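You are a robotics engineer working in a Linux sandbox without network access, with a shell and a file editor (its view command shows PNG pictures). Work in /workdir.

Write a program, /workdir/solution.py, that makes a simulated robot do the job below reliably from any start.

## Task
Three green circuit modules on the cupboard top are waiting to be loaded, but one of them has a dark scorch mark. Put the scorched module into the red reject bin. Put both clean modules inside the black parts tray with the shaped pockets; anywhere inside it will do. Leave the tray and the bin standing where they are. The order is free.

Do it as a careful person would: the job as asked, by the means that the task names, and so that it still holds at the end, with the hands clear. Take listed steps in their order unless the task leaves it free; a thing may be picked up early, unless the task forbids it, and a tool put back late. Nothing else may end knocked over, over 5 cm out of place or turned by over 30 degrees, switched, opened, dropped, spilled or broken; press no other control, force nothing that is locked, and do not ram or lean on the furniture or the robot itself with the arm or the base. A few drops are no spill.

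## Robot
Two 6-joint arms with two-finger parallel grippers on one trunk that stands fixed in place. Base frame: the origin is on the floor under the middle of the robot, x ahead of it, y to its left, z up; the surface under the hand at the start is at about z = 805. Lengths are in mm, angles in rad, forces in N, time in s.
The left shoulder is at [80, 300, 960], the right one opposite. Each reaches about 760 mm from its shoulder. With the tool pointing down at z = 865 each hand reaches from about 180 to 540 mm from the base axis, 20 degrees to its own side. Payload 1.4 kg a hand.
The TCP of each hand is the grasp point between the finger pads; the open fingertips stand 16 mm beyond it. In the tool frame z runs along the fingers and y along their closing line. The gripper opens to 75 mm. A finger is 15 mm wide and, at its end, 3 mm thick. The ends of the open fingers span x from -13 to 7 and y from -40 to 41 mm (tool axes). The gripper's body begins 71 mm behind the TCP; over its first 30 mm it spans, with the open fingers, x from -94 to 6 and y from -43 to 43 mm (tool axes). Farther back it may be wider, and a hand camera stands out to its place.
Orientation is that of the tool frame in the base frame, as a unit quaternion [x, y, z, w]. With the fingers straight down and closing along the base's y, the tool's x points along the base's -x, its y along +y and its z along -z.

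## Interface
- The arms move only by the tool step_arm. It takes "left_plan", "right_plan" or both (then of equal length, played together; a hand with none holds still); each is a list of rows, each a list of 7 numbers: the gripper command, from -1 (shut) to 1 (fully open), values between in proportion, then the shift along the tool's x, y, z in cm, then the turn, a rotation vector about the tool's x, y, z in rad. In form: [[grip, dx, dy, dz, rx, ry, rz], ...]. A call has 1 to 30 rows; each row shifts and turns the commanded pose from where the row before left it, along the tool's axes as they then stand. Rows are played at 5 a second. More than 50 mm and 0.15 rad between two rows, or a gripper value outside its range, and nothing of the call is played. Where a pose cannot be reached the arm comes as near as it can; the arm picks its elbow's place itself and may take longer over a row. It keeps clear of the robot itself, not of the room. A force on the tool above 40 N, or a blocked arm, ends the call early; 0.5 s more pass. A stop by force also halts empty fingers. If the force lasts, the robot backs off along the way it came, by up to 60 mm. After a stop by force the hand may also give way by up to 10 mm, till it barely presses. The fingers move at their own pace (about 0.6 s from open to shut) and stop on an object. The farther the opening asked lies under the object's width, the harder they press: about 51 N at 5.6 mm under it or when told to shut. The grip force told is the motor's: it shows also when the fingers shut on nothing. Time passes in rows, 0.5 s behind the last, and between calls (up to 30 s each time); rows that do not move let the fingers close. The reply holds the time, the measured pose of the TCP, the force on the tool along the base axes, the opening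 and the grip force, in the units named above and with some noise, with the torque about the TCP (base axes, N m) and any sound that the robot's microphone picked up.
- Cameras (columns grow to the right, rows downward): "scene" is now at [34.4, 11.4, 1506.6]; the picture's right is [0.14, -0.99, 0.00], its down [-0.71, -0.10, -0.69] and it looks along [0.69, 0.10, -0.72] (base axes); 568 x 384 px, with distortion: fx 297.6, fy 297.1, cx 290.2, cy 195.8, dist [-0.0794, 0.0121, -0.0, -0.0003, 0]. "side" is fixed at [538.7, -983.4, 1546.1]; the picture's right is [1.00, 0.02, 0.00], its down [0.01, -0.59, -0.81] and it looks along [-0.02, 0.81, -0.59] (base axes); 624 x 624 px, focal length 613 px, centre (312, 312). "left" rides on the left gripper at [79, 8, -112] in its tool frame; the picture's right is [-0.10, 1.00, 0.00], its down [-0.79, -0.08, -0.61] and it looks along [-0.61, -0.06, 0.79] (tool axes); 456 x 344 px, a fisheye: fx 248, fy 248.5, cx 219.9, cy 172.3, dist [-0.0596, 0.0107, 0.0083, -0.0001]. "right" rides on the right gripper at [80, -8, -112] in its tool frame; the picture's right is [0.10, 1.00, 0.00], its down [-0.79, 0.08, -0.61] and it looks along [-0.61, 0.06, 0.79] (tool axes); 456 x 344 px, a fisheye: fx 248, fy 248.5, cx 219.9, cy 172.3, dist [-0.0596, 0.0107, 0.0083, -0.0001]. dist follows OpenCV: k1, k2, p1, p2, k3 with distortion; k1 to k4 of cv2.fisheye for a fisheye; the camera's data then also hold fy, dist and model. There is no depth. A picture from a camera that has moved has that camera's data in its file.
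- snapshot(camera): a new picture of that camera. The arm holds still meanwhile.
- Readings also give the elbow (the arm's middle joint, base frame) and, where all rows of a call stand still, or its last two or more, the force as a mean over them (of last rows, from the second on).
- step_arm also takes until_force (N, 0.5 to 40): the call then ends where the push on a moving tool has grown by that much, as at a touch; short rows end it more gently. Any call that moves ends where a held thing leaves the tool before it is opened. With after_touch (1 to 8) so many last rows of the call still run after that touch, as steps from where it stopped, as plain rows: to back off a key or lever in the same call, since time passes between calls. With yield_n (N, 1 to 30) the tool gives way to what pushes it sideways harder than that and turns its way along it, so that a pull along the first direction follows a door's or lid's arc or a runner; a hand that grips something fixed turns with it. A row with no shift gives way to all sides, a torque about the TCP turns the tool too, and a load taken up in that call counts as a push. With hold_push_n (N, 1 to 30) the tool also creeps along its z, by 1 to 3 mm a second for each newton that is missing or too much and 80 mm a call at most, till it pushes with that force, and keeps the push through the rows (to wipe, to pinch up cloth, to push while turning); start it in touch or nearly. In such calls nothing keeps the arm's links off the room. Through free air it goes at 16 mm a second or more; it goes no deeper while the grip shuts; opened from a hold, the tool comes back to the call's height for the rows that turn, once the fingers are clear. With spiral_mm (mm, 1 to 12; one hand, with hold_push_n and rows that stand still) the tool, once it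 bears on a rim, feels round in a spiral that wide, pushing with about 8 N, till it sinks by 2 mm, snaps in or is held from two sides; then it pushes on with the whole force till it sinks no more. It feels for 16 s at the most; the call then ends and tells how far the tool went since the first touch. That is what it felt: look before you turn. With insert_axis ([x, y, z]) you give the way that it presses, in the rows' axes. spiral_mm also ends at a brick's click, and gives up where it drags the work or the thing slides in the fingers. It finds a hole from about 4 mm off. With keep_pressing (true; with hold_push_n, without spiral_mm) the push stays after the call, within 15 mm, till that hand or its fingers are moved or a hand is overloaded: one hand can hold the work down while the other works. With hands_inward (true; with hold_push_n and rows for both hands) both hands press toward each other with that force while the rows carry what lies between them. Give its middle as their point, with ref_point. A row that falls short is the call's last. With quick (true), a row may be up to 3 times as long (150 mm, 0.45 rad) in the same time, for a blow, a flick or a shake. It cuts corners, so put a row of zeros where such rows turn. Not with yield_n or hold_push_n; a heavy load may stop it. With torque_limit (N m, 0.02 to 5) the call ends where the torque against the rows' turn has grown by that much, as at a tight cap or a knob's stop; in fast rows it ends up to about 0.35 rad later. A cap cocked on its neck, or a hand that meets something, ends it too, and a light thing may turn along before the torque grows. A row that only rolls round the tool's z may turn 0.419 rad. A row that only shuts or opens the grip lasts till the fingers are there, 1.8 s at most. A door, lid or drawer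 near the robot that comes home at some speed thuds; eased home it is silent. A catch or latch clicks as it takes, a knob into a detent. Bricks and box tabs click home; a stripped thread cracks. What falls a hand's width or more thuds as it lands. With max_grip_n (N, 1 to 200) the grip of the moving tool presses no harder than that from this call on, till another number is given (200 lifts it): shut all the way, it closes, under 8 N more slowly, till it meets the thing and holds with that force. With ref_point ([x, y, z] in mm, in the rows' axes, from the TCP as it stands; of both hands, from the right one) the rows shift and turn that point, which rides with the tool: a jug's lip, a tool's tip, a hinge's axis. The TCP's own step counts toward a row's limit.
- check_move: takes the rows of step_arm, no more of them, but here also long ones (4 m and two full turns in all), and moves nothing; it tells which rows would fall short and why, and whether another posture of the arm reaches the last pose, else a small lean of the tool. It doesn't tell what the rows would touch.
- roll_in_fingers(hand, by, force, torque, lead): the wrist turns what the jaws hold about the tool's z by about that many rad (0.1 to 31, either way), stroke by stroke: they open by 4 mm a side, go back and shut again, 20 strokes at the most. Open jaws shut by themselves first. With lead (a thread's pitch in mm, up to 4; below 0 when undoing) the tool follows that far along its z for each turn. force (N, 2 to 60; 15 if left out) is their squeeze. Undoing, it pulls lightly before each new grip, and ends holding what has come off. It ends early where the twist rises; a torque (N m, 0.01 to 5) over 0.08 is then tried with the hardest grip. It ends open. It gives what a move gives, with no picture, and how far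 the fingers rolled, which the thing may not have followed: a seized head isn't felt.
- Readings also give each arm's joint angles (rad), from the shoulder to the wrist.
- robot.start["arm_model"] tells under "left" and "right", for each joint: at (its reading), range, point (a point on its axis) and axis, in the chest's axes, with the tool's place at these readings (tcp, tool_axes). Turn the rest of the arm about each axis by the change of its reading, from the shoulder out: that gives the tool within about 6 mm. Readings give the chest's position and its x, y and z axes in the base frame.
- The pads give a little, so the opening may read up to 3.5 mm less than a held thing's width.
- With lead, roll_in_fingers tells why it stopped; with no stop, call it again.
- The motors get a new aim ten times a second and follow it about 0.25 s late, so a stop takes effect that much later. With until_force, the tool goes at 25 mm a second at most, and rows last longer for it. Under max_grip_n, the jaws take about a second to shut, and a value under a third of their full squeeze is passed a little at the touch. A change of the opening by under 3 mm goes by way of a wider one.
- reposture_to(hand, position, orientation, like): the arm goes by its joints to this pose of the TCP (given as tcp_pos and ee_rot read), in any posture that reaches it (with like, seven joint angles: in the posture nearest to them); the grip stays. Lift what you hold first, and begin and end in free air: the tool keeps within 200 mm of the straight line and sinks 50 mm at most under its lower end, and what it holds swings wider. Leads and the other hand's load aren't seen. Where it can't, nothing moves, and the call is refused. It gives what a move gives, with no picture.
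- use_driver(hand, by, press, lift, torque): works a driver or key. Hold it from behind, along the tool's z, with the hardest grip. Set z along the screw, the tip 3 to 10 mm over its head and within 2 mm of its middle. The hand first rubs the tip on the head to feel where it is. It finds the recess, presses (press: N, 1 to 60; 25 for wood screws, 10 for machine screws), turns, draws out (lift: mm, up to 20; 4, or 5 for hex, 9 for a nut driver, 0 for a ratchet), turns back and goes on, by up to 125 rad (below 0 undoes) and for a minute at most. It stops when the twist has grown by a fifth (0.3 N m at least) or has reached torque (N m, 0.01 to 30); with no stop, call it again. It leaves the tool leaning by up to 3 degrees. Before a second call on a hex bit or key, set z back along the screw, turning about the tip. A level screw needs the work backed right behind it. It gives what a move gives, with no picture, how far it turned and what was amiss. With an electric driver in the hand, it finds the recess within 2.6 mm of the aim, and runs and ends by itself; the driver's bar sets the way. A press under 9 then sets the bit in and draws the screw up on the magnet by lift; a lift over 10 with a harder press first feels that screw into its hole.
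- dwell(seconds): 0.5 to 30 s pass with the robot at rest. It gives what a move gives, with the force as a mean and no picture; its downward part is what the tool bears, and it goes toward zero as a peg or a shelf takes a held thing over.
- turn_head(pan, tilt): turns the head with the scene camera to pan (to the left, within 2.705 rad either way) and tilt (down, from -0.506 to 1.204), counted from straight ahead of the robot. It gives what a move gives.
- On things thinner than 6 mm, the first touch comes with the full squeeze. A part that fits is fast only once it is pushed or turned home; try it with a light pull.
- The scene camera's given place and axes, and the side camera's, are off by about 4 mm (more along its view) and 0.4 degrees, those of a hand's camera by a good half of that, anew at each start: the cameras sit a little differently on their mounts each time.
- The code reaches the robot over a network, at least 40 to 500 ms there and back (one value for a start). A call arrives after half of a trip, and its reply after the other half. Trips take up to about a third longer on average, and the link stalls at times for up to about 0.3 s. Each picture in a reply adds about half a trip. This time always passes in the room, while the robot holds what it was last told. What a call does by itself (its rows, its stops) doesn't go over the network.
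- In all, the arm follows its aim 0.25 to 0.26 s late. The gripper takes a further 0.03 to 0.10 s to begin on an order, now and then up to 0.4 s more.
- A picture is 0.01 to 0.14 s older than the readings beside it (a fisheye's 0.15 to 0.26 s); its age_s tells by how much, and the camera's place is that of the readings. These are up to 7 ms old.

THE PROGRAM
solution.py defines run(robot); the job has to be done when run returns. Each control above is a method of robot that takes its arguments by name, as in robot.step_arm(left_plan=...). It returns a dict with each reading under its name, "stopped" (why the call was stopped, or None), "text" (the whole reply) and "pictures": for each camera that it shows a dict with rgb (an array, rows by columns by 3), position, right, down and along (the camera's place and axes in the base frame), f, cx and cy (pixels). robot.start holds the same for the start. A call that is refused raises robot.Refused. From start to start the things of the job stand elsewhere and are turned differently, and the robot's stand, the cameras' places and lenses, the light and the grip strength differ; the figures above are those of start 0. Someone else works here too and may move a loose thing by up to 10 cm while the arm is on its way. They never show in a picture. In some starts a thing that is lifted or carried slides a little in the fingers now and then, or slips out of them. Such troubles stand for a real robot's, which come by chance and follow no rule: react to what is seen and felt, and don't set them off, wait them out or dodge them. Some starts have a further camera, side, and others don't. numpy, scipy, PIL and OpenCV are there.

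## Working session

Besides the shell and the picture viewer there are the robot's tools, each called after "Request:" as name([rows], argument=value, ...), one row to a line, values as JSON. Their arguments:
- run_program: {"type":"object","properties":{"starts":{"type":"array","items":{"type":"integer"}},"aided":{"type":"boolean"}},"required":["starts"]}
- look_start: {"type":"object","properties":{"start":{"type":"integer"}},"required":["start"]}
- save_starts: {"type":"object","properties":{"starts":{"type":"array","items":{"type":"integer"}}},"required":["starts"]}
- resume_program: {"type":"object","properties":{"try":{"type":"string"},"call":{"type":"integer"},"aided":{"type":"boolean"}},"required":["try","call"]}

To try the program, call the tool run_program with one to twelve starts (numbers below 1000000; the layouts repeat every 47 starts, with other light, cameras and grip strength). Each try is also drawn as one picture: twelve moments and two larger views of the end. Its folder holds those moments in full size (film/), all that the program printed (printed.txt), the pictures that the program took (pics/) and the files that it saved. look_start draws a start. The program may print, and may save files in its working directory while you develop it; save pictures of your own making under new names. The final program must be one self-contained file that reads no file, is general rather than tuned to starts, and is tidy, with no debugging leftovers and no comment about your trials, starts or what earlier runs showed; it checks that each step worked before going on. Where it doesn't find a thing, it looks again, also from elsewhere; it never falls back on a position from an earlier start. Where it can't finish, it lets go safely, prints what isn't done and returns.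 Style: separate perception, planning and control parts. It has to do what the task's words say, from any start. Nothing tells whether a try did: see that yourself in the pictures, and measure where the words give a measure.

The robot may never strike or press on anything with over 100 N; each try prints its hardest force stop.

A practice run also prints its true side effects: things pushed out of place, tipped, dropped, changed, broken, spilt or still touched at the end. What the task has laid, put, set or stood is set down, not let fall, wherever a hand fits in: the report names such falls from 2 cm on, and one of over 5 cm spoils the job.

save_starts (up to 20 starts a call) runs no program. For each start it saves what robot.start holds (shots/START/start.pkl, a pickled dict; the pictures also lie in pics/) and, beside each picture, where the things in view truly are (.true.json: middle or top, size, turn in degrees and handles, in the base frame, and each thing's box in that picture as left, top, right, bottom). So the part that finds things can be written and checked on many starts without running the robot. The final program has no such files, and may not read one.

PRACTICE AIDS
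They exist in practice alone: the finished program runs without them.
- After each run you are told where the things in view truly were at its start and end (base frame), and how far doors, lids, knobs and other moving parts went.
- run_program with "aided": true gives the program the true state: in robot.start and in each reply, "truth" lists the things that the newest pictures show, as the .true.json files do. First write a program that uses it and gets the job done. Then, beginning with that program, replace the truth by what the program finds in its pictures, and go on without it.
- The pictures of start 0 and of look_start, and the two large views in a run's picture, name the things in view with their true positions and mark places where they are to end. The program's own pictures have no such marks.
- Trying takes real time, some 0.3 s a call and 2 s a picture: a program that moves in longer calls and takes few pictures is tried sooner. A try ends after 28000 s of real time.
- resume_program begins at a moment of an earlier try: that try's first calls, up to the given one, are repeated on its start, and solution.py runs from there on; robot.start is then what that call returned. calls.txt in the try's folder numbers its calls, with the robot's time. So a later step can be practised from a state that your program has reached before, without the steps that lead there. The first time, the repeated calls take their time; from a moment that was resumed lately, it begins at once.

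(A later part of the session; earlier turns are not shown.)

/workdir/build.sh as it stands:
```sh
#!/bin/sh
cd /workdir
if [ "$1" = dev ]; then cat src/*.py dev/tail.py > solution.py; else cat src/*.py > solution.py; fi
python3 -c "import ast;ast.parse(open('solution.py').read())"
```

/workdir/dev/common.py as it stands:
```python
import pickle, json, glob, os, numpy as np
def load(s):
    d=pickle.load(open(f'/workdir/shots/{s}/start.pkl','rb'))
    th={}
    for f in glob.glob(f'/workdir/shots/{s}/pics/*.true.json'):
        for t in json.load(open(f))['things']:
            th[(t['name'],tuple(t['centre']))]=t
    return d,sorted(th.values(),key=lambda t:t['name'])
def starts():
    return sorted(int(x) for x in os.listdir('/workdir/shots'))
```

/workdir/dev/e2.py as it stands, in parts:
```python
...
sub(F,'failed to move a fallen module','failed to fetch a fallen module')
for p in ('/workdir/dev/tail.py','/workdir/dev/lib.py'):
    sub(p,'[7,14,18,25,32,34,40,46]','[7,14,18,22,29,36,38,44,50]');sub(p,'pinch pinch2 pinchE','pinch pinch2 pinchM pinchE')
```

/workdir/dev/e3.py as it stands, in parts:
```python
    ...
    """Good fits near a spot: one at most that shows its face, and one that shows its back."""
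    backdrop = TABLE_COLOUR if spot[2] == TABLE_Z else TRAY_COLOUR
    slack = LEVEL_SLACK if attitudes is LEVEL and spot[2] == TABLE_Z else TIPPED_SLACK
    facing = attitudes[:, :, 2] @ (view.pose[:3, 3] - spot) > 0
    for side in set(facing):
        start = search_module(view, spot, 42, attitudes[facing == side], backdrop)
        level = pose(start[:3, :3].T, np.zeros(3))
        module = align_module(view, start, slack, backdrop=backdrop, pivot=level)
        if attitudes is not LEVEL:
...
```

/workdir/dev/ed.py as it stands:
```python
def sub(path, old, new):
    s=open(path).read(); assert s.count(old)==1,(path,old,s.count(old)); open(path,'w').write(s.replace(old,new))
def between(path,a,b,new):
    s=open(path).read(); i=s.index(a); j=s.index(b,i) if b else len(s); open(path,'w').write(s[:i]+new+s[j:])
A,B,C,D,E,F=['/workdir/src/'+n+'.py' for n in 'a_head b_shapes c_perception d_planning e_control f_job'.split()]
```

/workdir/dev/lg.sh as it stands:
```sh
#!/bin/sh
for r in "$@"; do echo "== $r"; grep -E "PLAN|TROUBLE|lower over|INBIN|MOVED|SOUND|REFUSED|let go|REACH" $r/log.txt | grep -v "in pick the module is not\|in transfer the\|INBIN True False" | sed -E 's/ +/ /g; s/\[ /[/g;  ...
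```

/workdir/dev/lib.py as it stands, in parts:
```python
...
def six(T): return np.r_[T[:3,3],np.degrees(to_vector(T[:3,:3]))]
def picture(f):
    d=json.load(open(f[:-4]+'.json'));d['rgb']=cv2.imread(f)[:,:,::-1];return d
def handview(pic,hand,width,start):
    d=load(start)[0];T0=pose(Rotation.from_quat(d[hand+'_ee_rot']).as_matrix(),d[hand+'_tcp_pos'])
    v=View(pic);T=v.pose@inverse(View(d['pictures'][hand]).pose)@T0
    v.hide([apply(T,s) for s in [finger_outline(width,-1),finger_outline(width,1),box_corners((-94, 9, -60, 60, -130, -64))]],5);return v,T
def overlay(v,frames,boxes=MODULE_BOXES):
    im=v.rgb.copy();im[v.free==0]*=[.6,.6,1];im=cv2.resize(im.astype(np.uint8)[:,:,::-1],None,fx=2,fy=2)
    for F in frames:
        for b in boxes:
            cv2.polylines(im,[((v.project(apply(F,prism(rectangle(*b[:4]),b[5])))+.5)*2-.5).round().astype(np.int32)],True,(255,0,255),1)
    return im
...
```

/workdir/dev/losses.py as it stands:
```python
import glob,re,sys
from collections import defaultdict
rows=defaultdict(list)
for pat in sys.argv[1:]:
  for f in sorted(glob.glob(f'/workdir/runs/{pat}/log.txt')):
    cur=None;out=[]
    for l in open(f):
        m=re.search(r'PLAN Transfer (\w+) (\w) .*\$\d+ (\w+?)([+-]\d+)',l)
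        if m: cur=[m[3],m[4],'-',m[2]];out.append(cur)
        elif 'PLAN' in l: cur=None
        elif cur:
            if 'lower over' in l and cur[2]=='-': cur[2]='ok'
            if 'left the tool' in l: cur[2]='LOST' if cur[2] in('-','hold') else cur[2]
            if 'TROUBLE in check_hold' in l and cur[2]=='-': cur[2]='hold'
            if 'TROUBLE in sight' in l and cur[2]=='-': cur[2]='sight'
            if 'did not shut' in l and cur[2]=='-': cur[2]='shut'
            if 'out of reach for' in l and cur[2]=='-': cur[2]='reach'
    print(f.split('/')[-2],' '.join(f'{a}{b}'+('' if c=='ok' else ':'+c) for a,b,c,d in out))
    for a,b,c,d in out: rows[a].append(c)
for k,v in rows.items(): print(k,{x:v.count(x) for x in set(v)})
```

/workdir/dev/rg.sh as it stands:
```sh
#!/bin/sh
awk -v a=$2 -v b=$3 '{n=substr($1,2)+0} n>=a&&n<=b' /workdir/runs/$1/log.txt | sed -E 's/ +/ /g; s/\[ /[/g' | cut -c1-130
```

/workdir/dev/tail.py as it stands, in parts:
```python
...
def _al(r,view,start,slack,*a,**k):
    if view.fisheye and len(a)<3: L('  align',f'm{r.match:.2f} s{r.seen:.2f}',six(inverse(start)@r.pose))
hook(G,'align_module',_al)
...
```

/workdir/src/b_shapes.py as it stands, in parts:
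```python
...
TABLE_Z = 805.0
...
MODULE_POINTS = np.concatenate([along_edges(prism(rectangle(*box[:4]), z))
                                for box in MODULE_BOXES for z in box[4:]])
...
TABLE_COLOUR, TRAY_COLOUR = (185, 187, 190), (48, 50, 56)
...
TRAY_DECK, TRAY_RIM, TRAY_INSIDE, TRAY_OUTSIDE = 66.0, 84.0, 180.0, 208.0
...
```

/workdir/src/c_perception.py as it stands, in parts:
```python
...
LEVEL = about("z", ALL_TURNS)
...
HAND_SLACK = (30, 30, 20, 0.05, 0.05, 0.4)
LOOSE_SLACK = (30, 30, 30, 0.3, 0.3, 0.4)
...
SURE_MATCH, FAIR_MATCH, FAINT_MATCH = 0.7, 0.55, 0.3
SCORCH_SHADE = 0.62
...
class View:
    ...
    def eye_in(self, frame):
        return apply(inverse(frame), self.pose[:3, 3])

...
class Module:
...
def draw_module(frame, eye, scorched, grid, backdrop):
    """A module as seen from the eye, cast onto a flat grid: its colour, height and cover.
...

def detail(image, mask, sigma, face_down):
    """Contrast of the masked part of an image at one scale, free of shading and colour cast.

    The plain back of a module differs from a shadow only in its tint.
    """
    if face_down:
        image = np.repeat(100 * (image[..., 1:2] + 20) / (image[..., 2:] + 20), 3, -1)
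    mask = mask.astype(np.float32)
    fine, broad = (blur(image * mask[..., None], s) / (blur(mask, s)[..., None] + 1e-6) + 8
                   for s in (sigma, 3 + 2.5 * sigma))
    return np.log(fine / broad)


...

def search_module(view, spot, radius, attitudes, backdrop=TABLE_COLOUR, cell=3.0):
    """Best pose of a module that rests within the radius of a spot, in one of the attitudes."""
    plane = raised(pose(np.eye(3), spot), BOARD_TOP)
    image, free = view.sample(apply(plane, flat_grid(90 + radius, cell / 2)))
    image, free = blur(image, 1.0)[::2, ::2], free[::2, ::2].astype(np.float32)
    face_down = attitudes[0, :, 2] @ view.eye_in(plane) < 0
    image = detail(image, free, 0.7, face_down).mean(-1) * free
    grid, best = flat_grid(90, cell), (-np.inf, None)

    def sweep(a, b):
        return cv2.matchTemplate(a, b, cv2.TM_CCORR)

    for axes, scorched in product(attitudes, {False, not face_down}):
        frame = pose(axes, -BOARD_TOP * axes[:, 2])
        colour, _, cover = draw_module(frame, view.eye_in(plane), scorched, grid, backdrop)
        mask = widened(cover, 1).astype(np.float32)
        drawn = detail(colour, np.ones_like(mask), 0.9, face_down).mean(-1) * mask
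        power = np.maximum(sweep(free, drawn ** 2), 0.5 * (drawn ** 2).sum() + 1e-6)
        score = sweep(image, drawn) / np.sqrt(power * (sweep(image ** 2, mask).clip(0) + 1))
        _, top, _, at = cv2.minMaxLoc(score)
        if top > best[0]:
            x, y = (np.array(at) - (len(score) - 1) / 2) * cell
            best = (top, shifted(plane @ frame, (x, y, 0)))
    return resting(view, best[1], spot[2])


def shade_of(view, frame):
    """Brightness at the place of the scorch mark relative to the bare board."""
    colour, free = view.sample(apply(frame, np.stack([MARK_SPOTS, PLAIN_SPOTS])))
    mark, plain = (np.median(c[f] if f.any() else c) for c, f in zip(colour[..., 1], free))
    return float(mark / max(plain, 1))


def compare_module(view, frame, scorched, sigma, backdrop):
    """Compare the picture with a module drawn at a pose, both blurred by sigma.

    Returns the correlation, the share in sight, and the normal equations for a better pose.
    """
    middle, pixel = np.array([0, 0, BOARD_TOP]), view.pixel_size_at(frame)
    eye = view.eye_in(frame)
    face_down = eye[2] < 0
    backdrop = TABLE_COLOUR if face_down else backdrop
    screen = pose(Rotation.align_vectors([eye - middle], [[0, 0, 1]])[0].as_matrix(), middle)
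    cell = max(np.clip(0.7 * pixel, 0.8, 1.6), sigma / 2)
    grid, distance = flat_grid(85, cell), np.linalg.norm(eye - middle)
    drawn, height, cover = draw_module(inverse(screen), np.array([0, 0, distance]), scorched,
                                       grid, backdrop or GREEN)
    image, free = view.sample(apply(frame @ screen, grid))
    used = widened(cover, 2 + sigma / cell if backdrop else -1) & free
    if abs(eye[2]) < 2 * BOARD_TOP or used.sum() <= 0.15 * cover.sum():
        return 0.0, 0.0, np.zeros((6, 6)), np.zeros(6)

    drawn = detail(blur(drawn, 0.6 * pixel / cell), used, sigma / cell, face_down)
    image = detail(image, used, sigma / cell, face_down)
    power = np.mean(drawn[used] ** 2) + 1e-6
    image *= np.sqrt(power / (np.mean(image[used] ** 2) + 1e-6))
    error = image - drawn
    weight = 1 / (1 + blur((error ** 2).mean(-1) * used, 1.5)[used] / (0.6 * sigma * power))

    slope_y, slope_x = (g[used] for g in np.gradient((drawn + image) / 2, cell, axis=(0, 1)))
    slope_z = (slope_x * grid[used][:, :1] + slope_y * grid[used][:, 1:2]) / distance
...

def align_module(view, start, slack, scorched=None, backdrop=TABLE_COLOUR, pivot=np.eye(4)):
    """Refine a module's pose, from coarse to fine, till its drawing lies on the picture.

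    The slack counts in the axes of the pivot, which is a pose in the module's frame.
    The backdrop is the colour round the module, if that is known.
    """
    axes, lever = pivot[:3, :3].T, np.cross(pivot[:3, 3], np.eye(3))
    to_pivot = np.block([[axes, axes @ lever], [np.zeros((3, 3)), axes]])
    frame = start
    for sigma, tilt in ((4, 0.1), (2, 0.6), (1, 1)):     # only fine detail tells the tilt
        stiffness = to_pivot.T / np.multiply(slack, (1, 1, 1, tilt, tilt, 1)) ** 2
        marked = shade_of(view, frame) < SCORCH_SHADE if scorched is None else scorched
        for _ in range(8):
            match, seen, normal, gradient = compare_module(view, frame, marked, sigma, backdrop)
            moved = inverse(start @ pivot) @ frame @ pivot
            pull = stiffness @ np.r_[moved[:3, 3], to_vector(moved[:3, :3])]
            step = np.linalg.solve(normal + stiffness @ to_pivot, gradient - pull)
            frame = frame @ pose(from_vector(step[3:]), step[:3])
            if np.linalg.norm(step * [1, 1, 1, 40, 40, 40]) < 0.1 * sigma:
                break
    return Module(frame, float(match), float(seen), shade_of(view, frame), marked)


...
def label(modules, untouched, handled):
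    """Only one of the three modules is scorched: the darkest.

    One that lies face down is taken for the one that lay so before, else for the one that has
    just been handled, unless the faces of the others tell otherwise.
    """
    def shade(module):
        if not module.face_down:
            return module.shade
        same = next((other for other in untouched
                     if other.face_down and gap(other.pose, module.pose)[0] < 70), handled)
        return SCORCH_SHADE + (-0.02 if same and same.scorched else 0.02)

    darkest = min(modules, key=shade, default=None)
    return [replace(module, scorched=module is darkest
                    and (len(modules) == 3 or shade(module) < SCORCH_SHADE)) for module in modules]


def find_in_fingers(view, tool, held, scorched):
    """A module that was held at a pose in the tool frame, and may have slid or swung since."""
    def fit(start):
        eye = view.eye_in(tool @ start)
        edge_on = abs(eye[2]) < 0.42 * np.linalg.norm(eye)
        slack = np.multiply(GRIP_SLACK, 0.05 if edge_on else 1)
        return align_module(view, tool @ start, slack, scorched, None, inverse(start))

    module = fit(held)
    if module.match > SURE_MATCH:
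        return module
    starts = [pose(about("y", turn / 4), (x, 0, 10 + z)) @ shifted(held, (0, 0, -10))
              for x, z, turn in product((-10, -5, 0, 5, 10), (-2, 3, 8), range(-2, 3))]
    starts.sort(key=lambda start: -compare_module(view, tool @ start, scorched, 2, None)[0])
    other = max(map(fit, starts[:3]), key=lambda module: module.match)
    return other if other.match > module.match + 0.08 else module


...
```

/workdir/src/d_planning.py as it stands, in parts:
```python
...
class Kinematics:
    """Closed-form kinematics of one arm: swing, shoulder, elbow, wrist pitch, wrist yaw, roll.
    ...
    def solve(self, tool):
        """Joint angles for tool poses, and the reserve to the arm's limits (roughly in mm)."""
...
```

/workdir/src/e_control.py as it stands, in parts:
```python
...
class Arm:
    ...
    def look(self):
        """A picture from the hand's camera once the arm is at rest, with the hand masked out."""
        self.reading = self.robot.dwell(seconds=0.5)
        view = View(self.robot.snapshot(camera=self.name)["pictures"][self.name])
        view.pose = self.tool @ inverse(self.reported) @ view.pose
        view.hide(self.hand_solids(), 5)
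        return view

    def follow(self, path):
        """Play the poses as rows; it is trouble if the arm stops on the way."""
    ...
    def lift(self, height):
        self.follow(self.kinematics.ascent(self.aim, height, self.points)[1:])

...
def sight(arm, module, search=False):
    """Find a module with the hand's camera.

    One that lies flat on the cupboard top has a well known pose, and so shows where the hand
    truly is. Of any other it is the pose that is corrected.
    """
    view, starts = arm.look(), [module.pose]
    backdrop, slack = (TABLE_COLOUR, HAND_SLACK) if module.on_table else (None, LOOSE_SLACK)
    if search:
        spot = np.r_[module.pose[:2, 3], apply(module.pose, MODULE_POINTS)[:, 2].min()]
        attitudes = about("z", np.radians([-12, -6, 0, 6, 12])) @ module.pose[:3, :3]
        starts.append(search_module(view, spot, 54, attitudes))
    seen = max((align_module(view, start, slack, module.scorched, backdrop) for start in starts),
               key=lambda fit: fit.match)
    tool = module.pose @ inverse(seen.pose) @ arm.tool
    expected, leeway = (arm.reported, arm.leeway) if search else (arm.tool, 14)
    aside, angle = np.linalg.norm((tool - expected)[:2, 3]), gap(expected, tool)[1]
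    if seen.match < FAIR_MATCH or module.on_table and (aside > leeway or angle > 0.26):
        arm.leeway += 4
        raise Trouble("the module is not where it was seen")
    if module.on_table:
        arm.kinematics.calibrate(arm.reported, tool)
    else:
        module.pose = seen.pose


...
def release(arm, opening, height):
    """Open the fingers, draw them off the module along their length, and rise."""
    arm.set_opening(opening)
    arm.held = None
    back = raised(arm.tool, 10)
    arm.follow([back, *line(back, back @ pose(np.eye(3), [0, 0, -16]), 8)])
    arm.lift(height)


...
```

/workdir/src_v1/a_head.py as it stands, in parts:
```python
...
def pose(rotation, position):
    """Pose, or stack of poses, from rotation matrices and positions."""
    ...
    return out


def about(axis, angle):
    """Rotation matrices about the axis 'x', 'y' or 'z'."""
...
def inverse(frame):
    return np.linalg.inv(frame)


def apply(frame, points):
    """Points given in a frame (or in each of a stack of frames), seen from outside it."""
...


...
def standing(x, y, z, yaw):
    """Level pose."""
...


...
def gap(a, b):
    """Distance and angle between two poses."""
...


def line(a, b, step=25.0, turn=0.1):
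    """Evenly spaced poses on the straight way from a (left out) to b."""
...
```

View /workdir/view/a.png

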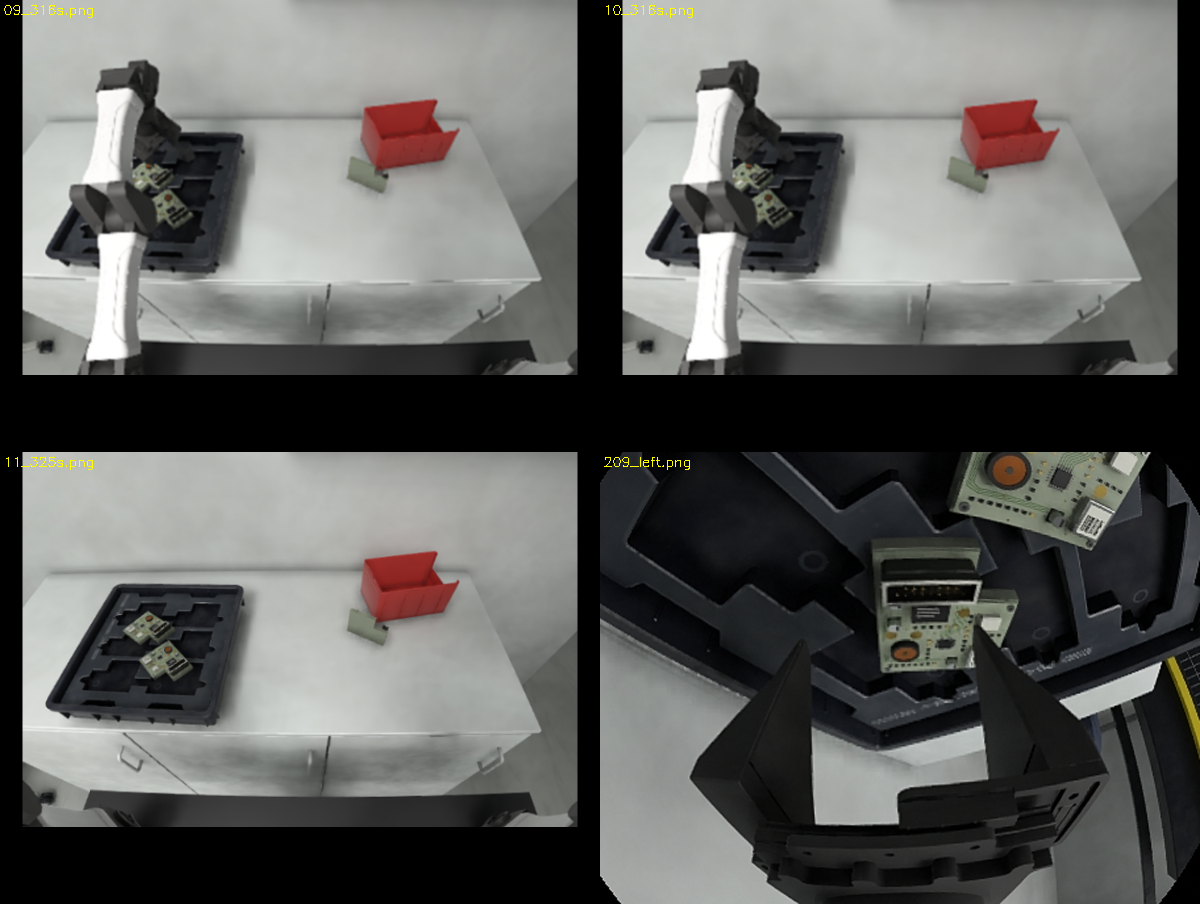

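```bash
cd /workdir/dev && cat > e4.py <<'E'
from ed import *
sub(C,'''    """Brightness at the place of the scorch mark relative to the bare board."""
''','''    """Brightness at the place of the scorch mark relative to the bare board (nan: not seen)."""
    if view.eye_in(frame)[2] < 0:
        return np.nan
''')
between(C,'''    One that lies face down is taken''','''    darkest = min(''','''    One that shows its back is taken for the one that lay there before, else for the one that has
    just been handled, unless the faces of the others tell otherwise.
    """
    def shade(module):
        if np.isfinite(module.shade):
            return module.shade
        same = next((other for other in untouched
                     if not other.on_table and gap(other.pose, module.pose)[0] < 70), handled)
        return SCORCH_SHADE + (-0.02 if same and same.scorched else 0.02)

''')
sub(C,'''def search_module(view, spot, radius, attitudes, backdrop=TABLE_COLOUR, cell=3.0):''','''def backdrop_at(spot):
    return TABLE_COLOUR if spot[2] < TABLE_Z + TRAY_DECK / 2 else TRAY_COLOUR


def search_module(view, spot, radius, attitudes, cell=3.0):''')
sub(C,'''    face_down = attitudes[0, :, 2] @ view.eye_in(plane) < 0
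    image = detail(image, free, 0.7, face_down)''','''    eye = view.eye_in(plane)
    from_behind = attitudes[0, :, 2] @ eye < 0
    image = detail(image, free, 0.7, from_behind)''')
sub(C,"{False, not face_down}","{False, not from_behind}")
sub(C,"draw_module(frame, view.eye_in(plane), scorched, grid, backdrop)","draw_module(frame, eye, scorched, grid, backdrop_at(spot))")
sub(C,"0.9, face_down)","0.9, from_behind)")
sub(C,"def detail(image, mask, sigma, face_down):","def detail(image, mask, sigma, from_behind):")
sub(C,"    if face_down:\n","    if from_behind:\n")
sub(C,'''    face_down = eye[2] < 0
    backdrop = TABLE_COLOUR if face_down else backdrop''','''    from_behind = eye[2] < 0
    backdrop = TABLE_COLOUR if from_behind else backdrop''')
s=open(C).read().replace("sigma / cell, face_down)","sigma / cell, from_behind)");open(C,'w').write(s)
sub(C,'''    backdrop = TABLE_COLOUR if spot[2] == TABLE_Z else TRAY_COLOUR
    slack = LEVEL''','''    slack = LEVEL''')
sub(C,"attitudes[facing == side], backdrop)","attitudes[facing == side])")
sub(C,"slack, backdrop=backdrop, pivot=level)","slack, None, backdrop_at(spot), level)")
sub(C,"scorched=None, backdrop=TABLE_COLOUR, pivot","scorched, backdrop, pivot")
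sub(C,'''    The backdrop is the colour round the module, if that is known.
''','''    Whether it is scorched, and the backdrop (the colour round it), are None if they are not known.
''')
between(E,'''    backdrop, slack = (TABLE_COLOUR''','''    tool = module.pose @ inverse(seen.pose)''','''    spot = np.r_[module.pose[:2, 3], apply(module.pose, MODULE_POINTS)[:, 2].min()]
    slack = HAND_SLACK if module.on_table else LOOSE_SLACK
    if search:
        attitudes = about("z", np.radians([-12, -6, 0, 6, 12])) @ module.pose[:3, :3]
        starts.append(search_module(view, spot, 54, attitudes))
    seen = max((align_module(view, start, slack, module.scorched, backdrop_at(spot))
                for start in starts), key=lambda fit: fit.match)
''')
sub(E,'''    arm.follow([back, *line(back, back @ pose(np.eye(3), [0, 0, -16]), 8)])
    arm.lift(height)
''','''    with suppress(Trouble):     # the next way is planned from wherever the empty hand has stopped
        arm.follow([back, *line(back, back @ pose(np.eye(3), [0, 0, -16]), 8)])
        arm.lift(height)
''')
sub('/workdir/dev/tail.py',"view.fisheye and len(a)<3","view.fisheye and len(a)<3")
E
python3 e4.py; cat > t24.py <<'E'
from lib import *
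v,T=handview(picture('/workdir/runs/033_start31/pics/209_left.png'),'left',75,31)
P=standing(569.5,425.9,866.8,np.radians(145.5));spot=np.r_[P[:2,3],865.]
s=search_module(v,spot,54,about("z", np.radians([-12, -6, 0, 6, 12])) @ P[:3, :3])
for st in (P,s):
  for b in (None,TRAY_COLOUR):
    m=align_module(v,st,LOOSE_SLACK,False,b);print(m.match,six(inverse(P)@m.pose))
k=Kinematics(1);print(k.solve(T))
E
python3 t24.py
```

```text
0.24696289002895355 [-11.42 -11.87  -9.    -0.74   0.59  -5.32]
0.2122434377670288 [-7.46 12.02 25.34 -5.02 -3.1  -3.5 ]
0.23953890800476074 [ -5.97  60.76  -1.15   4.76  -3.2  -17.  ]
0.2580878436565399 [-10.75  86.23  37.51  12.87  -5.79 -11.08]
(array([ 0.11,  0.9 ,  0.61,  1.25, -0.31, -0.81]), np.float64(6.553481692678645))
```

```bash
cd /workdir/dev && cat >> t24.py <<'E'
print(six(inverse(P)@s))
best=[]
for dx,dy,dz in product((-30,0,30),(-30,0,30,60),(0,25)):
    m=align_module(v,P@pose(np.eye(3),(dx,dy,dz)),LOOSE_SLACK,False,TRAY_COLOUR);best.append(m)
m=max(best,key=lambda m:m.match);print(m.match,six(inverse(P)@m.pose), align_module(v,m.pose,LOOSE_SLACK,False,None).match)
cv2.imwrite('/workdir/view/a.png',np.hstack([overlay(v,[P,s])[:500,200:800],overlay(v,[m.pose])[:500,200:800]]))
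E
python3 t24.py | tail -2; grep "sight shift" ../runs/029_start31/log.txt | tail -3
```

```text
[-10.81  58.1   -1.8    0.     0.   -12.  ]
0.9066106081008911 [-10.03 -15.79  32.59  -5.98   4.58  -4.17] 0.9103118777275085
[112] sight shift [ -0.   13.8 -11.6] skew [ 5.4  5.  -4.7]
[114] sight shift [ -1.5  11.2 -14.2] skew [ 4.4  5.9 -5.4]
[119] sight shift [ -1.4  10.4 -14.3] skew [ 4.3  5.6 -5.7]
```

View /workdir/view/a.png

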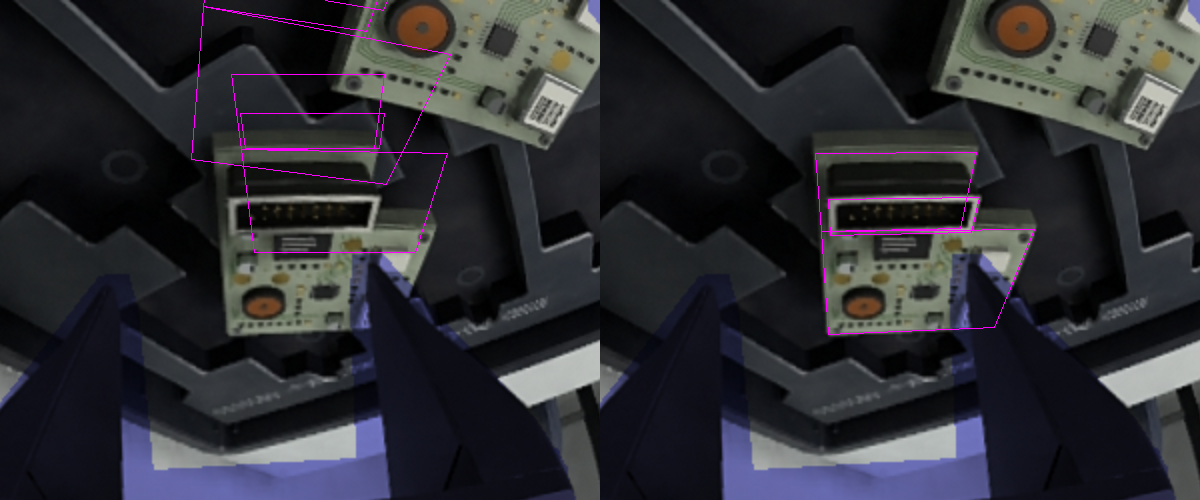

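```bash
cd /workdir/dev && cat > e5.py <<'E'
from ed import *
sub(C,'''def find_in_fingers(''','''def find_again(view, module, search):
    """A known module in a close picture, from a camera whose place is only roughly known."""
    spot = np.r_[module.pose[:2, 3], apply(module.pose, MODULE_POINTS)[:, 2].min()]
    attitudes = about("z", np.radians([-12, -6, 0, 6, 12])) @ module.pose[:3, :3]

    def fit(start):
        slack = HAND_SLACK if module.on_table else LOOSE_SLACK
        return align_module(view, start, slack, module.scorched, backdrop_at(spot))

    best = fit(module.pose)
    for height in (0, 25, -20) if search else ():
        other = fit(search_module(view, spot + (0, 0, height), 54, attitudes))
        best = other if other.match > best.match + 0.02 else best
        if best.match > SURE_MATCH:
            break
    return best


def find_in_fingers(''')
between(E,'''    view, starts = arm.look(), [module.pose]''','''    tool = module.pose @ inverse(seen.pose)''','''    seen = find_again(arm.look(), module, search)
''')
E
python3 e5.py; cat >> t24.py <<'E'
m=find_again(v,Module(P,1,1,1,False),True);print(m.match,six(inverse(P)@m.pose))
E
python3 t24.py | tail -1; cd ..; ./build.sh dev && awk 'length>100{print FILENAME": "FNR}' src/*.py
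```

```text
0.9065631628036499 [-10.03 -15.76  32.61  -5.97   4.58  -4.17]
```

Request:
resume_program(try="031_start31", call=167, aided=true)

```text
start 31: the program ran to its end; ended at 449 s after 97 calls; force stops 0; side effects: none; picture: runs/035_start31/film.png
truly, at the start (base frame, mm): scorched control module middle [438.0, -86.0, 820.0], turned 175.0 degrees; red reject bin middle [745.0, -290.0, 867.0], turned 12.0 degrees; control module middle [525.0, 105.0, 820.0], turned 60.0 degrees; high parts tray middle [525.0, 396.0, 847.0], turned -2.0 degrees; control module middle [682.0, 25.0, 820.0], turned 107.0 degrees
truly, at the end (base frame, mm): scorched control module middle [748.0, -264.0, 852.0], turned 11.0 degrees; red reject bin middle [745.0, -290.0, 867.0], turned 12.0 degrees; control module middle [455.0, 351.0, 886.0], turned 136.0 degrees; high parts tray middle [525.0, 396.0, 847.0], turned -2.0 degrees; control module middle [563.0, 429.0, 886.0], turned 146.0 degrees
All three modules are sorted.
```

```bash
cd /workdir && dev/lg.sh runs/035_*; grep -h " wait " runs/035*/log.txt; for a in "034_start31 34 40" "034_start31 99 105" "034_start31 160 165"; do echo "## $a"; dev/rg.sh $a | grep -v TROUBLE| cut -c1-150; done
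```

```text
== runs/035_start31
[8] Slide right S [597 -166 848 149] $96 [-44 164 0 ] hook [-66 -29 -68] [15 21 27]
[18] right S [571 -128 805 146] $72 endB+24 [581 -120 805 93]
[46] lower over 2.6117442355586036 pred [588 -120 821] yaw 93 tilt 1 low 805 true ([589, -108, 823], 94, 2, [805, 841])
[53] right S [592 -116 805 94] $49 pinchE-25 None
[87] lower over -1.4175455084674695 pred [767 -281 867] yaw -167 tilt 83 low 810 true ([756, -266, 867], -121, 81, [809, 924])
[93] INBIN True True
[97] none
[8]    wait [ 597.9 -166.7  848.3  149.1] m0.91 s1.00 shnan t89
[18]    wait [ 571.8 -128.7  805.   146.7] m0.90 s1.00 sh0.29 t0
[53]    wait [ 592.2 -116.   805.    94.1] m0.89 s1.00 sh0.27 t0
## 034_start31 34 40
[34] move 2 [621.9 -23.4 831. ] lag [4.5 2.2 16.4] F [-5.9, -3.1, 3.0] w 45.6
[35] move 3 [617.6 -26. 835.3] lag [0.2 -0.4 -6.3] F [-1.5, -0.3, -2.6] w 45.6
[36] move 2 [608.6 -30.6 843.6] lag [-8.8 -5. -26. ] F [-1.1, -1.0, -4.0] w 45.6
[38] fingers m0.72 [0.3 0. -0.1 0. -1.2 0. ]
[38] hold slid 1.6741627778697108 w 45.6
[40] move 2 [530.4 -41.7 885.2] lag [0.1 -0.1 0.1] F [-2.3, -1.8, -0.8] w 0.1
## 034_start31 99 105
[99] move 2 [506.2 -58.3 835.5] lag [2.1 1.6 13.5] F [-1.8, -2.0, 3.5] w 15.5
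[100] move 3 [501.5 -61.4 838.3] lag [-2.6 -1.5 -10.7] F [1.3, 0.5, -2.1] w 15.5
[101] move 2 [498.3 -62.2 862.5] lag [-5.8 -2.3 -14.5] F [0.7, 0.4, -3.0] w 15.5
[103] fingers m0.82 [-1.2 -1.2 0.4 0. -1.1 -0.2]
[103] hold slid 2.342860248142763 w 15.5
[105] move 2 [525.5 -75.7 916.5] lag [-0.1 0. -0. ] F [0.4, 0.6, -0.1] w 0.0
## 034_start31 160 165
[160] move 2 [510.4 -110.9 834. ] lag [3.2 -0.9 14.7] F [0.2, -0.7, 3.0] w 15.9
[161] move 3 [504.3 -112.7 840.7] lag [-2.9 -2.7 -5.6] F [-3.6, -2.3, -2.8] w 15.9
[162] move 2 [504.9 -112.6 863.1] lag [-2.3 -2.6 -11.2] F [-2.9, -1.7, -2.5] w 0.0
[164] fingers m0.85 [-10.1 -3.5 24.7 0.1 -0.6 -0.6]
```

Request:
run_program(starts=[47,48,49,50,51,52,53,54,55,56,57,58], aided=true)

```text
start 47: the program ran to its end; ended at 401 s after 259 calls; force stops 0; side effects: none; picture: runs/036_start47/film.png
truly, at the start (base frame, mm): scorched control module middle [416.0, -345.0, 820.0], turned -84.0 degrees; red reject bin middle [698.0, -438.0, 867.0], turned -21.0 degrees; control module middle [496.0, -138.0, 820.0], turned 25.0 degrees; high parts tray middle [620.0, 211.0, 847.0], turned -173.0 degrees; control module middle [696.0, -121.0, 820.0], turned 50.0 degrees
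truly, at the end (base frame, mm): scorched control module middle [718.0, -454.0, 824.0], turned 158.0 degrees; red reject bin middle [698.0, -438.0, 867.0], turned -21.0 degrees; control module middle [573.0, 299.0, 886.0], turned 56.0 degrees; high parts tray middle [620.0, 211.0, 847.0], turned -173.0 degrees; control module middle [583.0, 152.0, 886.0], turned 53.0 degrees
Looking again: the module is not where it was seen.
Looking again: there is no way to set the module down as it is held.
All three modules are sorted.

start 48: the program ran to its end; ended at 235 s after 163 calls; force stops 0; side effects: none; picture: runs/036_start48/film.png
truly, at the start (base frame, mm): scorched control module middle [419.0, -331.0, 820.0], turned 139.0 degrees; red reject bin middle [676.0, -305.0, 867.0], turned -96.0 degrees; control module middle [439.0, -167.0, 820.0], turned 5.0 degrees; high parts tray middle [569.0, 224.0, 847.0], turned -132.0 degrees; control module middle [610.0, -160.0, 820.0], turned -90.0 degrees
truly, at the end (base frame, mm): scorched control module middle [647.0, -317.0, 824.0], turned -117.0 degrees; red reject bin middle [676.0, -305.0, 867.0], turned -97.0 degrees; control module middle [503.0, 215.0, 886.0], turned 8.0 degrees; high parts tray middle [569.0, 224.0, 847.0], turned -132.0 degrees; control module middle [590.0, 317.0, 886.0], turned -4.0 degrees
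truly, parts that move: right stock cupboard door turns from 0 (shut) to 88 (open) degrees: 0 at the start, 0 to 0 on the way, 0 at the end
All three modules are sorted.

start 49: the program ran to its end; ended at 249 s after 153 calls; force stops 0; side effects: none; picture: runs/036_start49/film.png
truly, at the start (base frame, mm): scorched control module middle [404.0, -129.0, 820.0], turned -54.0 degrees; red reject bin middle [738.0, -220.0, 867.0], turned 177.0 degrees; control module middle [347.0, 31.0, 820.0], turned 6.0 degrees; high parts tray middle [566.0, 347.0, 847.0], turned -98.0 degrees; control module middle [526.0, 23.0, 820.0], turned -68.0 degrees
truly, at the end (base frame, mm): scorched control module middle [729.0, -237.0, 824.0], turned -163.0 degrees; red reject bin middle [739.0, -220.0, 867.0], turned 177.0 degrees; control module middle [511.0, 302.0, 886.0], turned 40.0 degrees; high parts tray middle [566.0, 347.0, 847.0], turned -98.0 degrees; control module middle [619.0, 361.0, 886.0], turned 36.0 degrees
Looking again: the module is not where it was seen.
All three modules are sorted.

start 50: the program ran to its end; ended at 292 s after 189 calls; force stops 0; side effects: none; picture: runs/036_start50/film.png
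truly, at the start (base frame, mm): scorched control module middle [411.0, -102.0, 820.0], turned 72.0 degrees; red reject bin middle [806.0, -152.0, 867.0], turned -29.0 degrees; control module middle [399.0, 119.0, 820.0], turned 178.0 degrees; high parts tray middle [602.0, 461.0, 847.0], turned -16.0 degrees; control module middle [601.0, 67.0, 820.0], turned -156.0 degrees
truly, at the end (base frame, mm): scorched control module middle [779.0, -187.0, 824.0], turned -121.0 degrees; red reject bin middle [806.0, -152.0, 867.0], turned -29.0 degrees; control module middle [527.0, 416.0, 886.0], turned 118.0 degrees; high parts tray middle [602.0, 461.0, 847.0], turned -16.0 degrees; control module middle [629.0, 494.0, 886.0], turned -154.0 degrees
truly, parts that move: middle stock cupboard door turns from 0 (shut) to 88 (open) degrees: 0 at the start, 0 to 0 on the way, 0 at the end
Looking again: the module is not where it was seen.
All three modules are sorted.

start 51: the program ran to its end; ended at 413 s after 278 calls; force stops 0; side effects: none; picture: runs/036_start51/film.png
truly, at the start (base frame, mm): scorched control module middle [446.0, -392.0, 820.0], turned -137.0 degrees; red reject bin middle [802.0, -375.0, 867.0], turned 25.0 degrees; control module middle [468.0, -227.0, 820.0], turned -122.0 degrees; high parts tray middle [609.0, 213.0, 847.0], turned -97.0 degrees; control module middle [684.0, -138.0, 820.0], turned 118.0 degrees
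truly, at the end (base frame, mm): scorched control module middle [809.0, -393.0, 824.0], turned -75.0 degrees; red reject bin middle [802.0, -375.0, 867.0], turned 25.0 degrees; control module middle [584.0, 213.0, 886.0], turned 38.0 degrees; high parts tray middle [609.0, 213.0, 847.0], turned -97.0 degrees; control module middle [654.0, 317.0, 886.0], turned 41.0 degrees
truly, parts that move: right stock cupboard door turns from 0 (shut) to 88 (open) degrees: 0 at the start, 0 to 0 on the way, 0 at the end
All three modules are sorted.

start 52: the program ran to its end; ended at 269 s after 164 calls; force stops 0; side effects: none; picture: runs/036_start52/film.png
truly, at the start (base frame, mm): scorched control module middle [429.0, -434.0, 820.0], turned -8.0 degrees; red reject bin middle [778.0, -421.0, 867.0], turned 135.0 degrees; control module middle [465.0, -221.0, 820.0], turned 101.0 degrees; high parts tray middle [601.0, 161.0, 847.0], turned -21.0 degrees; control module middle [710.0, -168.0, 820.0], turned 98.0 degrees
truly, at the end (base frame, mm): scorched control module middle [778.0, -428.0, 824.0], turned -94.0 degrees; red reject bin middle [779.0, -422.0, 867.0], turned 134.0 degrees; control module middle [508.0, 111.0, 886.0], turned -157.0 degrees; high parts tray middle [601.0, 161.0, 847.0], turned -21.0 degrees; control module middle [600.0, 228.0, 884.0], turned 120.0 degrees
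truly, parts that move: right stock cupboard door turns from 0 (shut) to 88 (open) degrees: 0 at the start, 0 to 0 on the way, 0 at the end
All three modules are sorted.

start 53: the program ran to its end; ended at 243 s after 152 calls; force stops 0; side effects: none; picture: runs/036_start53/film.png
truly, at the start (base frame, mm): scorched control module middle [377.0, -40.0, 820.0], turned 109.0 degrees; red reject bin middle [716.0, -147.0, 867.0], turned 72.0 degrees; control module middle [371.0, 113.0, 820.0], turned 12.0 degrees; high parts tray middle [577.0, 448.0, 847.0], turned 90.0 degrees; control module middle [639.0, 87.0, 820.0], turned 177.0 degrees
truly, at the end (base frame, mm): scorched control module middle [686.0, -159.0, 824.0], turned -126.0 degrees; red reject bin middle [716.0, -147.0, 867.0], turned 72.0 degrees; control module middle [535.0, 397.0, 886.0], turned 49.0 degrees; high parts tray middle [577.0, 448.0, 847.0], turned 90.0 degrees; control module middle [538.0, 533.0, 886.0], turned -175.0 degrees
truly, parts that move: middle stock cupboard door turns from 0 (shut) to 88 (open) degrees: 0 at the start, 0 to 0 on the way, 0 at the end
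Looking again: the module is not where it was seen.
All three modules are sorted.

start 54: the program ran to its end; ended at 277 s after 142 calls; force stops 0; side effects: none; picture: runs/036_start54/film.png
truly, at the start (base frame, mm): scorched control module middle [461.0, -116.0, 820.0], turned 93.0 degrees; red reject bin middle [662.0, -183.0, 867.0], turned 156.0 degrees; control module middle [431.0, 59.0, 820.0], turned 77.0 degrees; high parts tray middle [681.0, 482.0, 847.0], turned -85.0 degrees; control module middle [683.0, 69.0, 820.0], turned 44.0 degrees
truly, at the end (base frame, mm): scorched control module middle [649.0, -202.0, 824.0], turned -23.0 degrees; red reject bin middle [662.0, -183.0, 867.0], turned 156.0 degrees; control module middle [605.0, 448.0, 886.0], turned 127.0 degrees; high parts tray middle [681.0, 482.0, 847.0], turned -85.0 degrees; control module middle [721.0, 389.0, 886.0], turned 102.0 degrees
truly, parts that move: middle stock cupboard door turns from 0 (shut) to 88 (open) degrees: 0 at the start, 0 to 0 on the way, 0 at the end
Looking again: the module is not where it was seen.
All three modules are sorted.

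start 55: the program ran to its end; ended at 247 s after 137 calls; force stops 0; side effects: none; picture: runs/036_start55/film.png
truly, at the start (base frame, mm): scorched control module middle [457.0, -308.0, 820.0], turned 66.0 degrees; red reject bin middle [761.0, -318.0, 867.0], turned -3.0 degrees; control module middle [408.0, -10.0, 820.0], turned 172.0 degrees; high parts tray middle [567.0, 316.0, 847.0], turned 82.0 degrees; control module middle [718.0, -27.0, 820.0], turned 87.0 degrees
truly, at the end (base frame, mm): scorched control module middle [781.0, -333.0, 824.0], turned -179.0 degrees; red reject bin middle [761.0, -318.0, 867.0], turned -3.0 degrees; control module middle [484.0, 277.0, 886.0], turned 130.0 degrees; high parts tray middle [567.0, 316.0, 847.0], turned 82.0 degrees; control module middle [626.0, 246.0, 886.0], turned 128.0 degrees
truly, parts that move: right stock cupboard door turns from 0 (shut) to 88 (open) degrees: 0 at the start, 0 to 0 on the way, 0 at the end
All three modules are sorted.

start 56: the program ran to its end; ended at 232 s after 159 calls; force stops 0; side effects: none; picture: runs/036_start56/film.png
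truly, at the start (base frame, mm): scorched control module middle [375.0, -248.0, 820.0], turned 130.0 degrees; red reject bin middle [627.0, -319.0, 867.0], turned 14.0 degrees; control module middle [400.0, -35.0, 820.0], turned 170.0 degrees; high parts tray middle [662.0, 340.0, 847.0], turned 1.0 degrees; control module middle [553.0, -36.0, 820.0], turned -62.0 degrees
truly, at the end (base frame, mm): scorched control module middle [615.0, -305.0, 824.0], turned -172.0 degrees; red reject bin middle [627.0, -319.0, 867.0], turned 14.0 degrees; control module middle [578.0, 259.0, 886.0], turned 139.0 degrees; high parts tray middle [662.0, 340.0, 847.0], turned 1.0 degrees; control module middle [639.0, 398.0, 886.0], turned 49.0 degrees
truly, parts that move: right stock cupboard door turns from 0 (shut) to 88 (open) degrees: 0 at the start, 0 to 0 on the way, 0 at the end
All three modules are sorted.

start 57: the program ran to its end; ended at 399 s after 235 calls; force stops 0; side effects: none; picture: runs/036_start57/film.png
truly, at the start (base frame, mm): scorched control module middle [482.0, -192.0, 820.0], turned 149.0 degrees; red reject bin middle [713.0, -316.0, 867.0], turned 103.0 degrees; control module middle [504.0, 54.0, 820.0], turned -4.0 degrees; high parts tray middle [612.0, 375.0, 847.0], turned -176.0 degrees; control module middle [644.0, 22.0, 820.0], turned -150.0 degrees
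truly, at the end (base frame, mm): scorched control module middle [685.0, -334.0, 824.0], turned -143.0 degrees; red reject bin middle [713.0, -321.0, 867.0], turned 104.0 degrees; control module middle [525.0, 297.0, 886.0], turned 140.0 degrees; high parts tray middle [612.0, 375.0, 847.0], turned -176.0 degrees; control module middle [583.0, 425.0, 886.0], turned 151.0 degrees
Looking again: the module is not in the fingers as it should be.
Looking again: the module is not in the fingers as it should be.
All three modules are sorted.

start 58: the program ran to its end; ended at 219 s after 132 calls; force stops 0; side effects: none; picture: runs/036_start58/film.png
truly, at the start (base frame, mm): scorched control module middle [406.0, -24.0, 820.0], turned -80.0 degrees; red reject bin middle [630.0, -145.0, 867.0], turned 4.0 degrees; control module middle [427.0, 97.0, 820.0], turned 104.0 degrees; high parts tray middle [594.0, 465.0, 847.0], turned -120.0 degrees; control module middle [649.0, 66.0, 820.0], turned 133.0 degrees
truly, at the end (base frame, mm): scorched control module middle [620.0, -162.0, 824.0], turned 178.0 degrees; red reject bin middle [630.0, -145.0, 867.0], turned 4.0 degrees; control module middle [491.0, 456.0, 886.0], turned 106.0 degrees; high parts tray middle [594.0, 465.0, 847.0], turned -120.0 degrees; control module middle [643.0, 407.0, 886.0], turned -172.0 degrees
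truly, parts that move: middle stock cupboard door turns from 0 (shut) to 88 (open) degrees: 0 at the start, 0 to 0 on the way, 0 at the end
All three modules are sorted.
```

```bash
cd /workdir; python3 dev/losses.py '036*'
```

```text
036_start47 pinchE-12 pinch+12:sight pinch+24 pinch+34 pinch+42 pinch+24 pinch2-25
036_start48 pinch2-12 pinch+34 endA+42 pinch+24
036_start49 pinch+12 pinchE-12 endA+34:sight pinch+24
036_start50 pinch2+12:sight pinch+0 pinch2+24 pinch2+12 pinch2+42
036_start51 pinch2+0 deep-12 endA+12 pinch+34 endB+42 pinch+12 pinch+34
036_start52 endA-12 pinch2+42 endB+42 pinch2+34
036_start53 pinch+12 pinch2-12:sight pinchM+0 pinch2+34
036_start54 pinch2+34:sight pinch+12 pinch-25 endB+42
036_start55 pinch2+12 pinchE-25 pinch2+42
036_start56 pinch2+0 pinch2+24 endA+34 pinch+34
036_start57 pinchM+12:LOST endB+12 pinch2+12 pinch2+24 pinch2+34:LOST pinch2+24
036_start58 pinch2+12 pinch2+0 pinch2+42
pinchE {'ok': 3}
pinch {'sight': 1, 'ok': 16}
pinch2 {'sight': 3, 'ok': 19, 'LOST': 1}
endA {'sight': 1, 'ok': 4}
deep {'ok': 1}
endB {'ok': 4}
pinchM {'ok': 1, 'LOST': 1}
```

```bash
cd /workdir && cat > dev/near.sh <<'E'
#!/bin/sh
for r in "$@"; do
 grep "lower over" $r/log.txt | awk '{for(i=1;i<=NF;i++) if($i=="tilt" && $(i+1)>12) print}' | sed -E "s/([0-9])\.[0-9]*/\1/g; s/ +/ /g; s|^|${r##*start} |" | cut -c1-140
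 grep -E "align|TROUBLE in sight" $r/log.txt | grep -B1 "TROUBLE in sight" | grep align | sed -E 's/ +/ /g; s/^/    sight /'
 grep -E "PLAN Slide" $r/log.txt | sed -E 's/([0-9])\.[0-9]*/\1/g; s/ +/ /g; s/^/    /' | cut -c1-90
done
E
chmod +x dev/near.sh; dev/near.sh runs/036_*; dev/lg.sh runs/036_start47
```

```text
47 [43] lower over -5 pred [ 709 -436 849] yaw 161 tilt 62 low 802 true ([695, -444, 855], 162, 60, [809, 901])
    sight [59] align m0.05 s0.96 [ 4.6 5.9 -15.3 -5. 7. 8.3]
    [138] PLAN Slide right c [ 707 -110 805 50] $53 [-170 0 0] hook [ -0 74 -66] [ -4 -73 
48 [43] lower over 4 pred [ 632 -320 872] yaw -110 tilt 52 low 813 true ([638, -323, 865], -100, 48, [809, 922])
49 [79] lower over 6 pred [ 735 -257 879] yaw -132 tilt 66 low 814 true ([731, -243, 874], -109, 65, [809, 940])
    sight [92] align m0.82 s0.99 [3.9 2.8 4.5 0.9 1.1 7.3]
    [99] PLAN Slide left c [586 4 805 -66] $22 [-121 -70 0 ] hook [ 16 53 -83 ] [-13 75 23
50 [129] lower over 4 pred [ 771 -218 878] yaw -124 tilt 74 low 813 true ([783, -207, 872], -99, 68, [809, 935])
    sight [11] align m0.35 s1.00 [-11. -1.4 -13.5 -2.9 -3.4 -0.7]
    [139] PLAN Slide left c [ 598 63 805 -155] $24 [-140 0 0] hook [ -1 -52 -85] [-61 16 3
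51 [78] lower over -7 pred [ 794 -384 863] yaw -78 tilt 80 low 801 true ([786, -379, 872], -86, 83, [809, 934])
52 [42] lower over 12 pred [ 776 -427 888 ] yaw -117 tilt 77 low 823 true ([768, -424, 874], -110, 77, [809, 939])
53 [90] lower over 3 pred [ 683 -147 870] yaw -122 tilt 54 low 811 true ([673, -158, 866], -113, 47, [809, 923])
    sight [50] align m0.25 s0.54 [-21.9 -27.6 -40.6 -2.7 0.4 -8.1]
    [100] PLAN Slide left c [637 88 805 177 ] $24 [-110 0 0] hook [ 3 -62 -77] [-58 1 4]
54 [59] lower over -3 pred [ 651 -217 848] yaw -23 tilt 25 low 806 true ([643, -208, 849], -24, 23, [809, 890])
    sight [14] align m0.13 s1.00 [-24. -8.3 -34.2 -3.9 -2.5 0.1]
55 [77] lower over 2 pred [ 753 -334 876] yaw -133 tilt 82 low 809 true ([756, -334, 877], -93, 79, [809, 944])
    [87] PLAN Slide right c [712 -24 805 88] $59 [-164 -44 0 ] press [ -0 73 -67] [-13 -4 
56 [42] lower over 3 pred [ 609 -304 844] yaw -171 tilt 27 low 811 true ([614, -305, 840], -170, 24, [808, 873])
    [116] PLAN Slide left c [ 633 31 805 -149] $41 [-120 -120 0 ] hook [ 18 56 -80] [-62 -
58 [43] lower over -3 pred [ 632 -156 833 ] yaw -179 tilt 20 low 803 true ([620, -161, 838], -178, 20, [809, 867])
== runs/036_start47
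[8] right S [425 -335 805 -84 ] $28 pinchE-12 None
[43] lower over -5.093841486760084 pred [709 -436 849] yaw 161 tilt 62 low 802 true ([695, -444, 855], 162, 60, [809, 901])
[49] INBIN True True
[53] right c [505 -128 805 24] $37 pinch+12 [434 -136 805 23]
[59] TROUBLE in sight not where it was seen
[62] let go
[66] right c [529 -188 805 24] $41 pinch+24 [466 -158 805 -20]
[95] lower over -0.40808921157713485 pred [471 -159 820] yaw -20 tilt 3 low 804 true ([463, -166, 820], -20, 0, [805, 835])
[102] left c [472 -158 805 -20] $14 pinch+34 None
[131] lower over 0.2572504839058638 pred [583 306 884] yaw 54 tilt 2 low 867 true ([576, 299, 890], 55, 5, [870, 910])
[138] Slide right c [707 -110 805 50] $53 [-170 0 0] hook [-0 74 -66] [-4 -73 4]
[150] right c [524 -104 805 47 ] $37 pinch+42 None
[176] lower over -0.022812652271340994 pred [535 -99 822 ] yaw 47 tilt 3 low 804 true ([527, -112, 821], 46, 1, [805, 837])
[179] let go
[183] right c [537 -103 805 48 ] $42 pinch+24 [457 -164 805 14]
[212] lower over -2.485156978079658 pred [461 -163 818] yaw 15 tilt 1 low 802 true ([452, -172, 820], 15, 0, [805, 835])
[219] left c [465 -165 805 15] $14 pinch2-25 None
[251] lower over 2.633015003746891 pred [587 156 889 ] yaw 53 tilt 2 low 873 true ([585, 151, 889], 53, 4, [870, 908])
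[259] none
```

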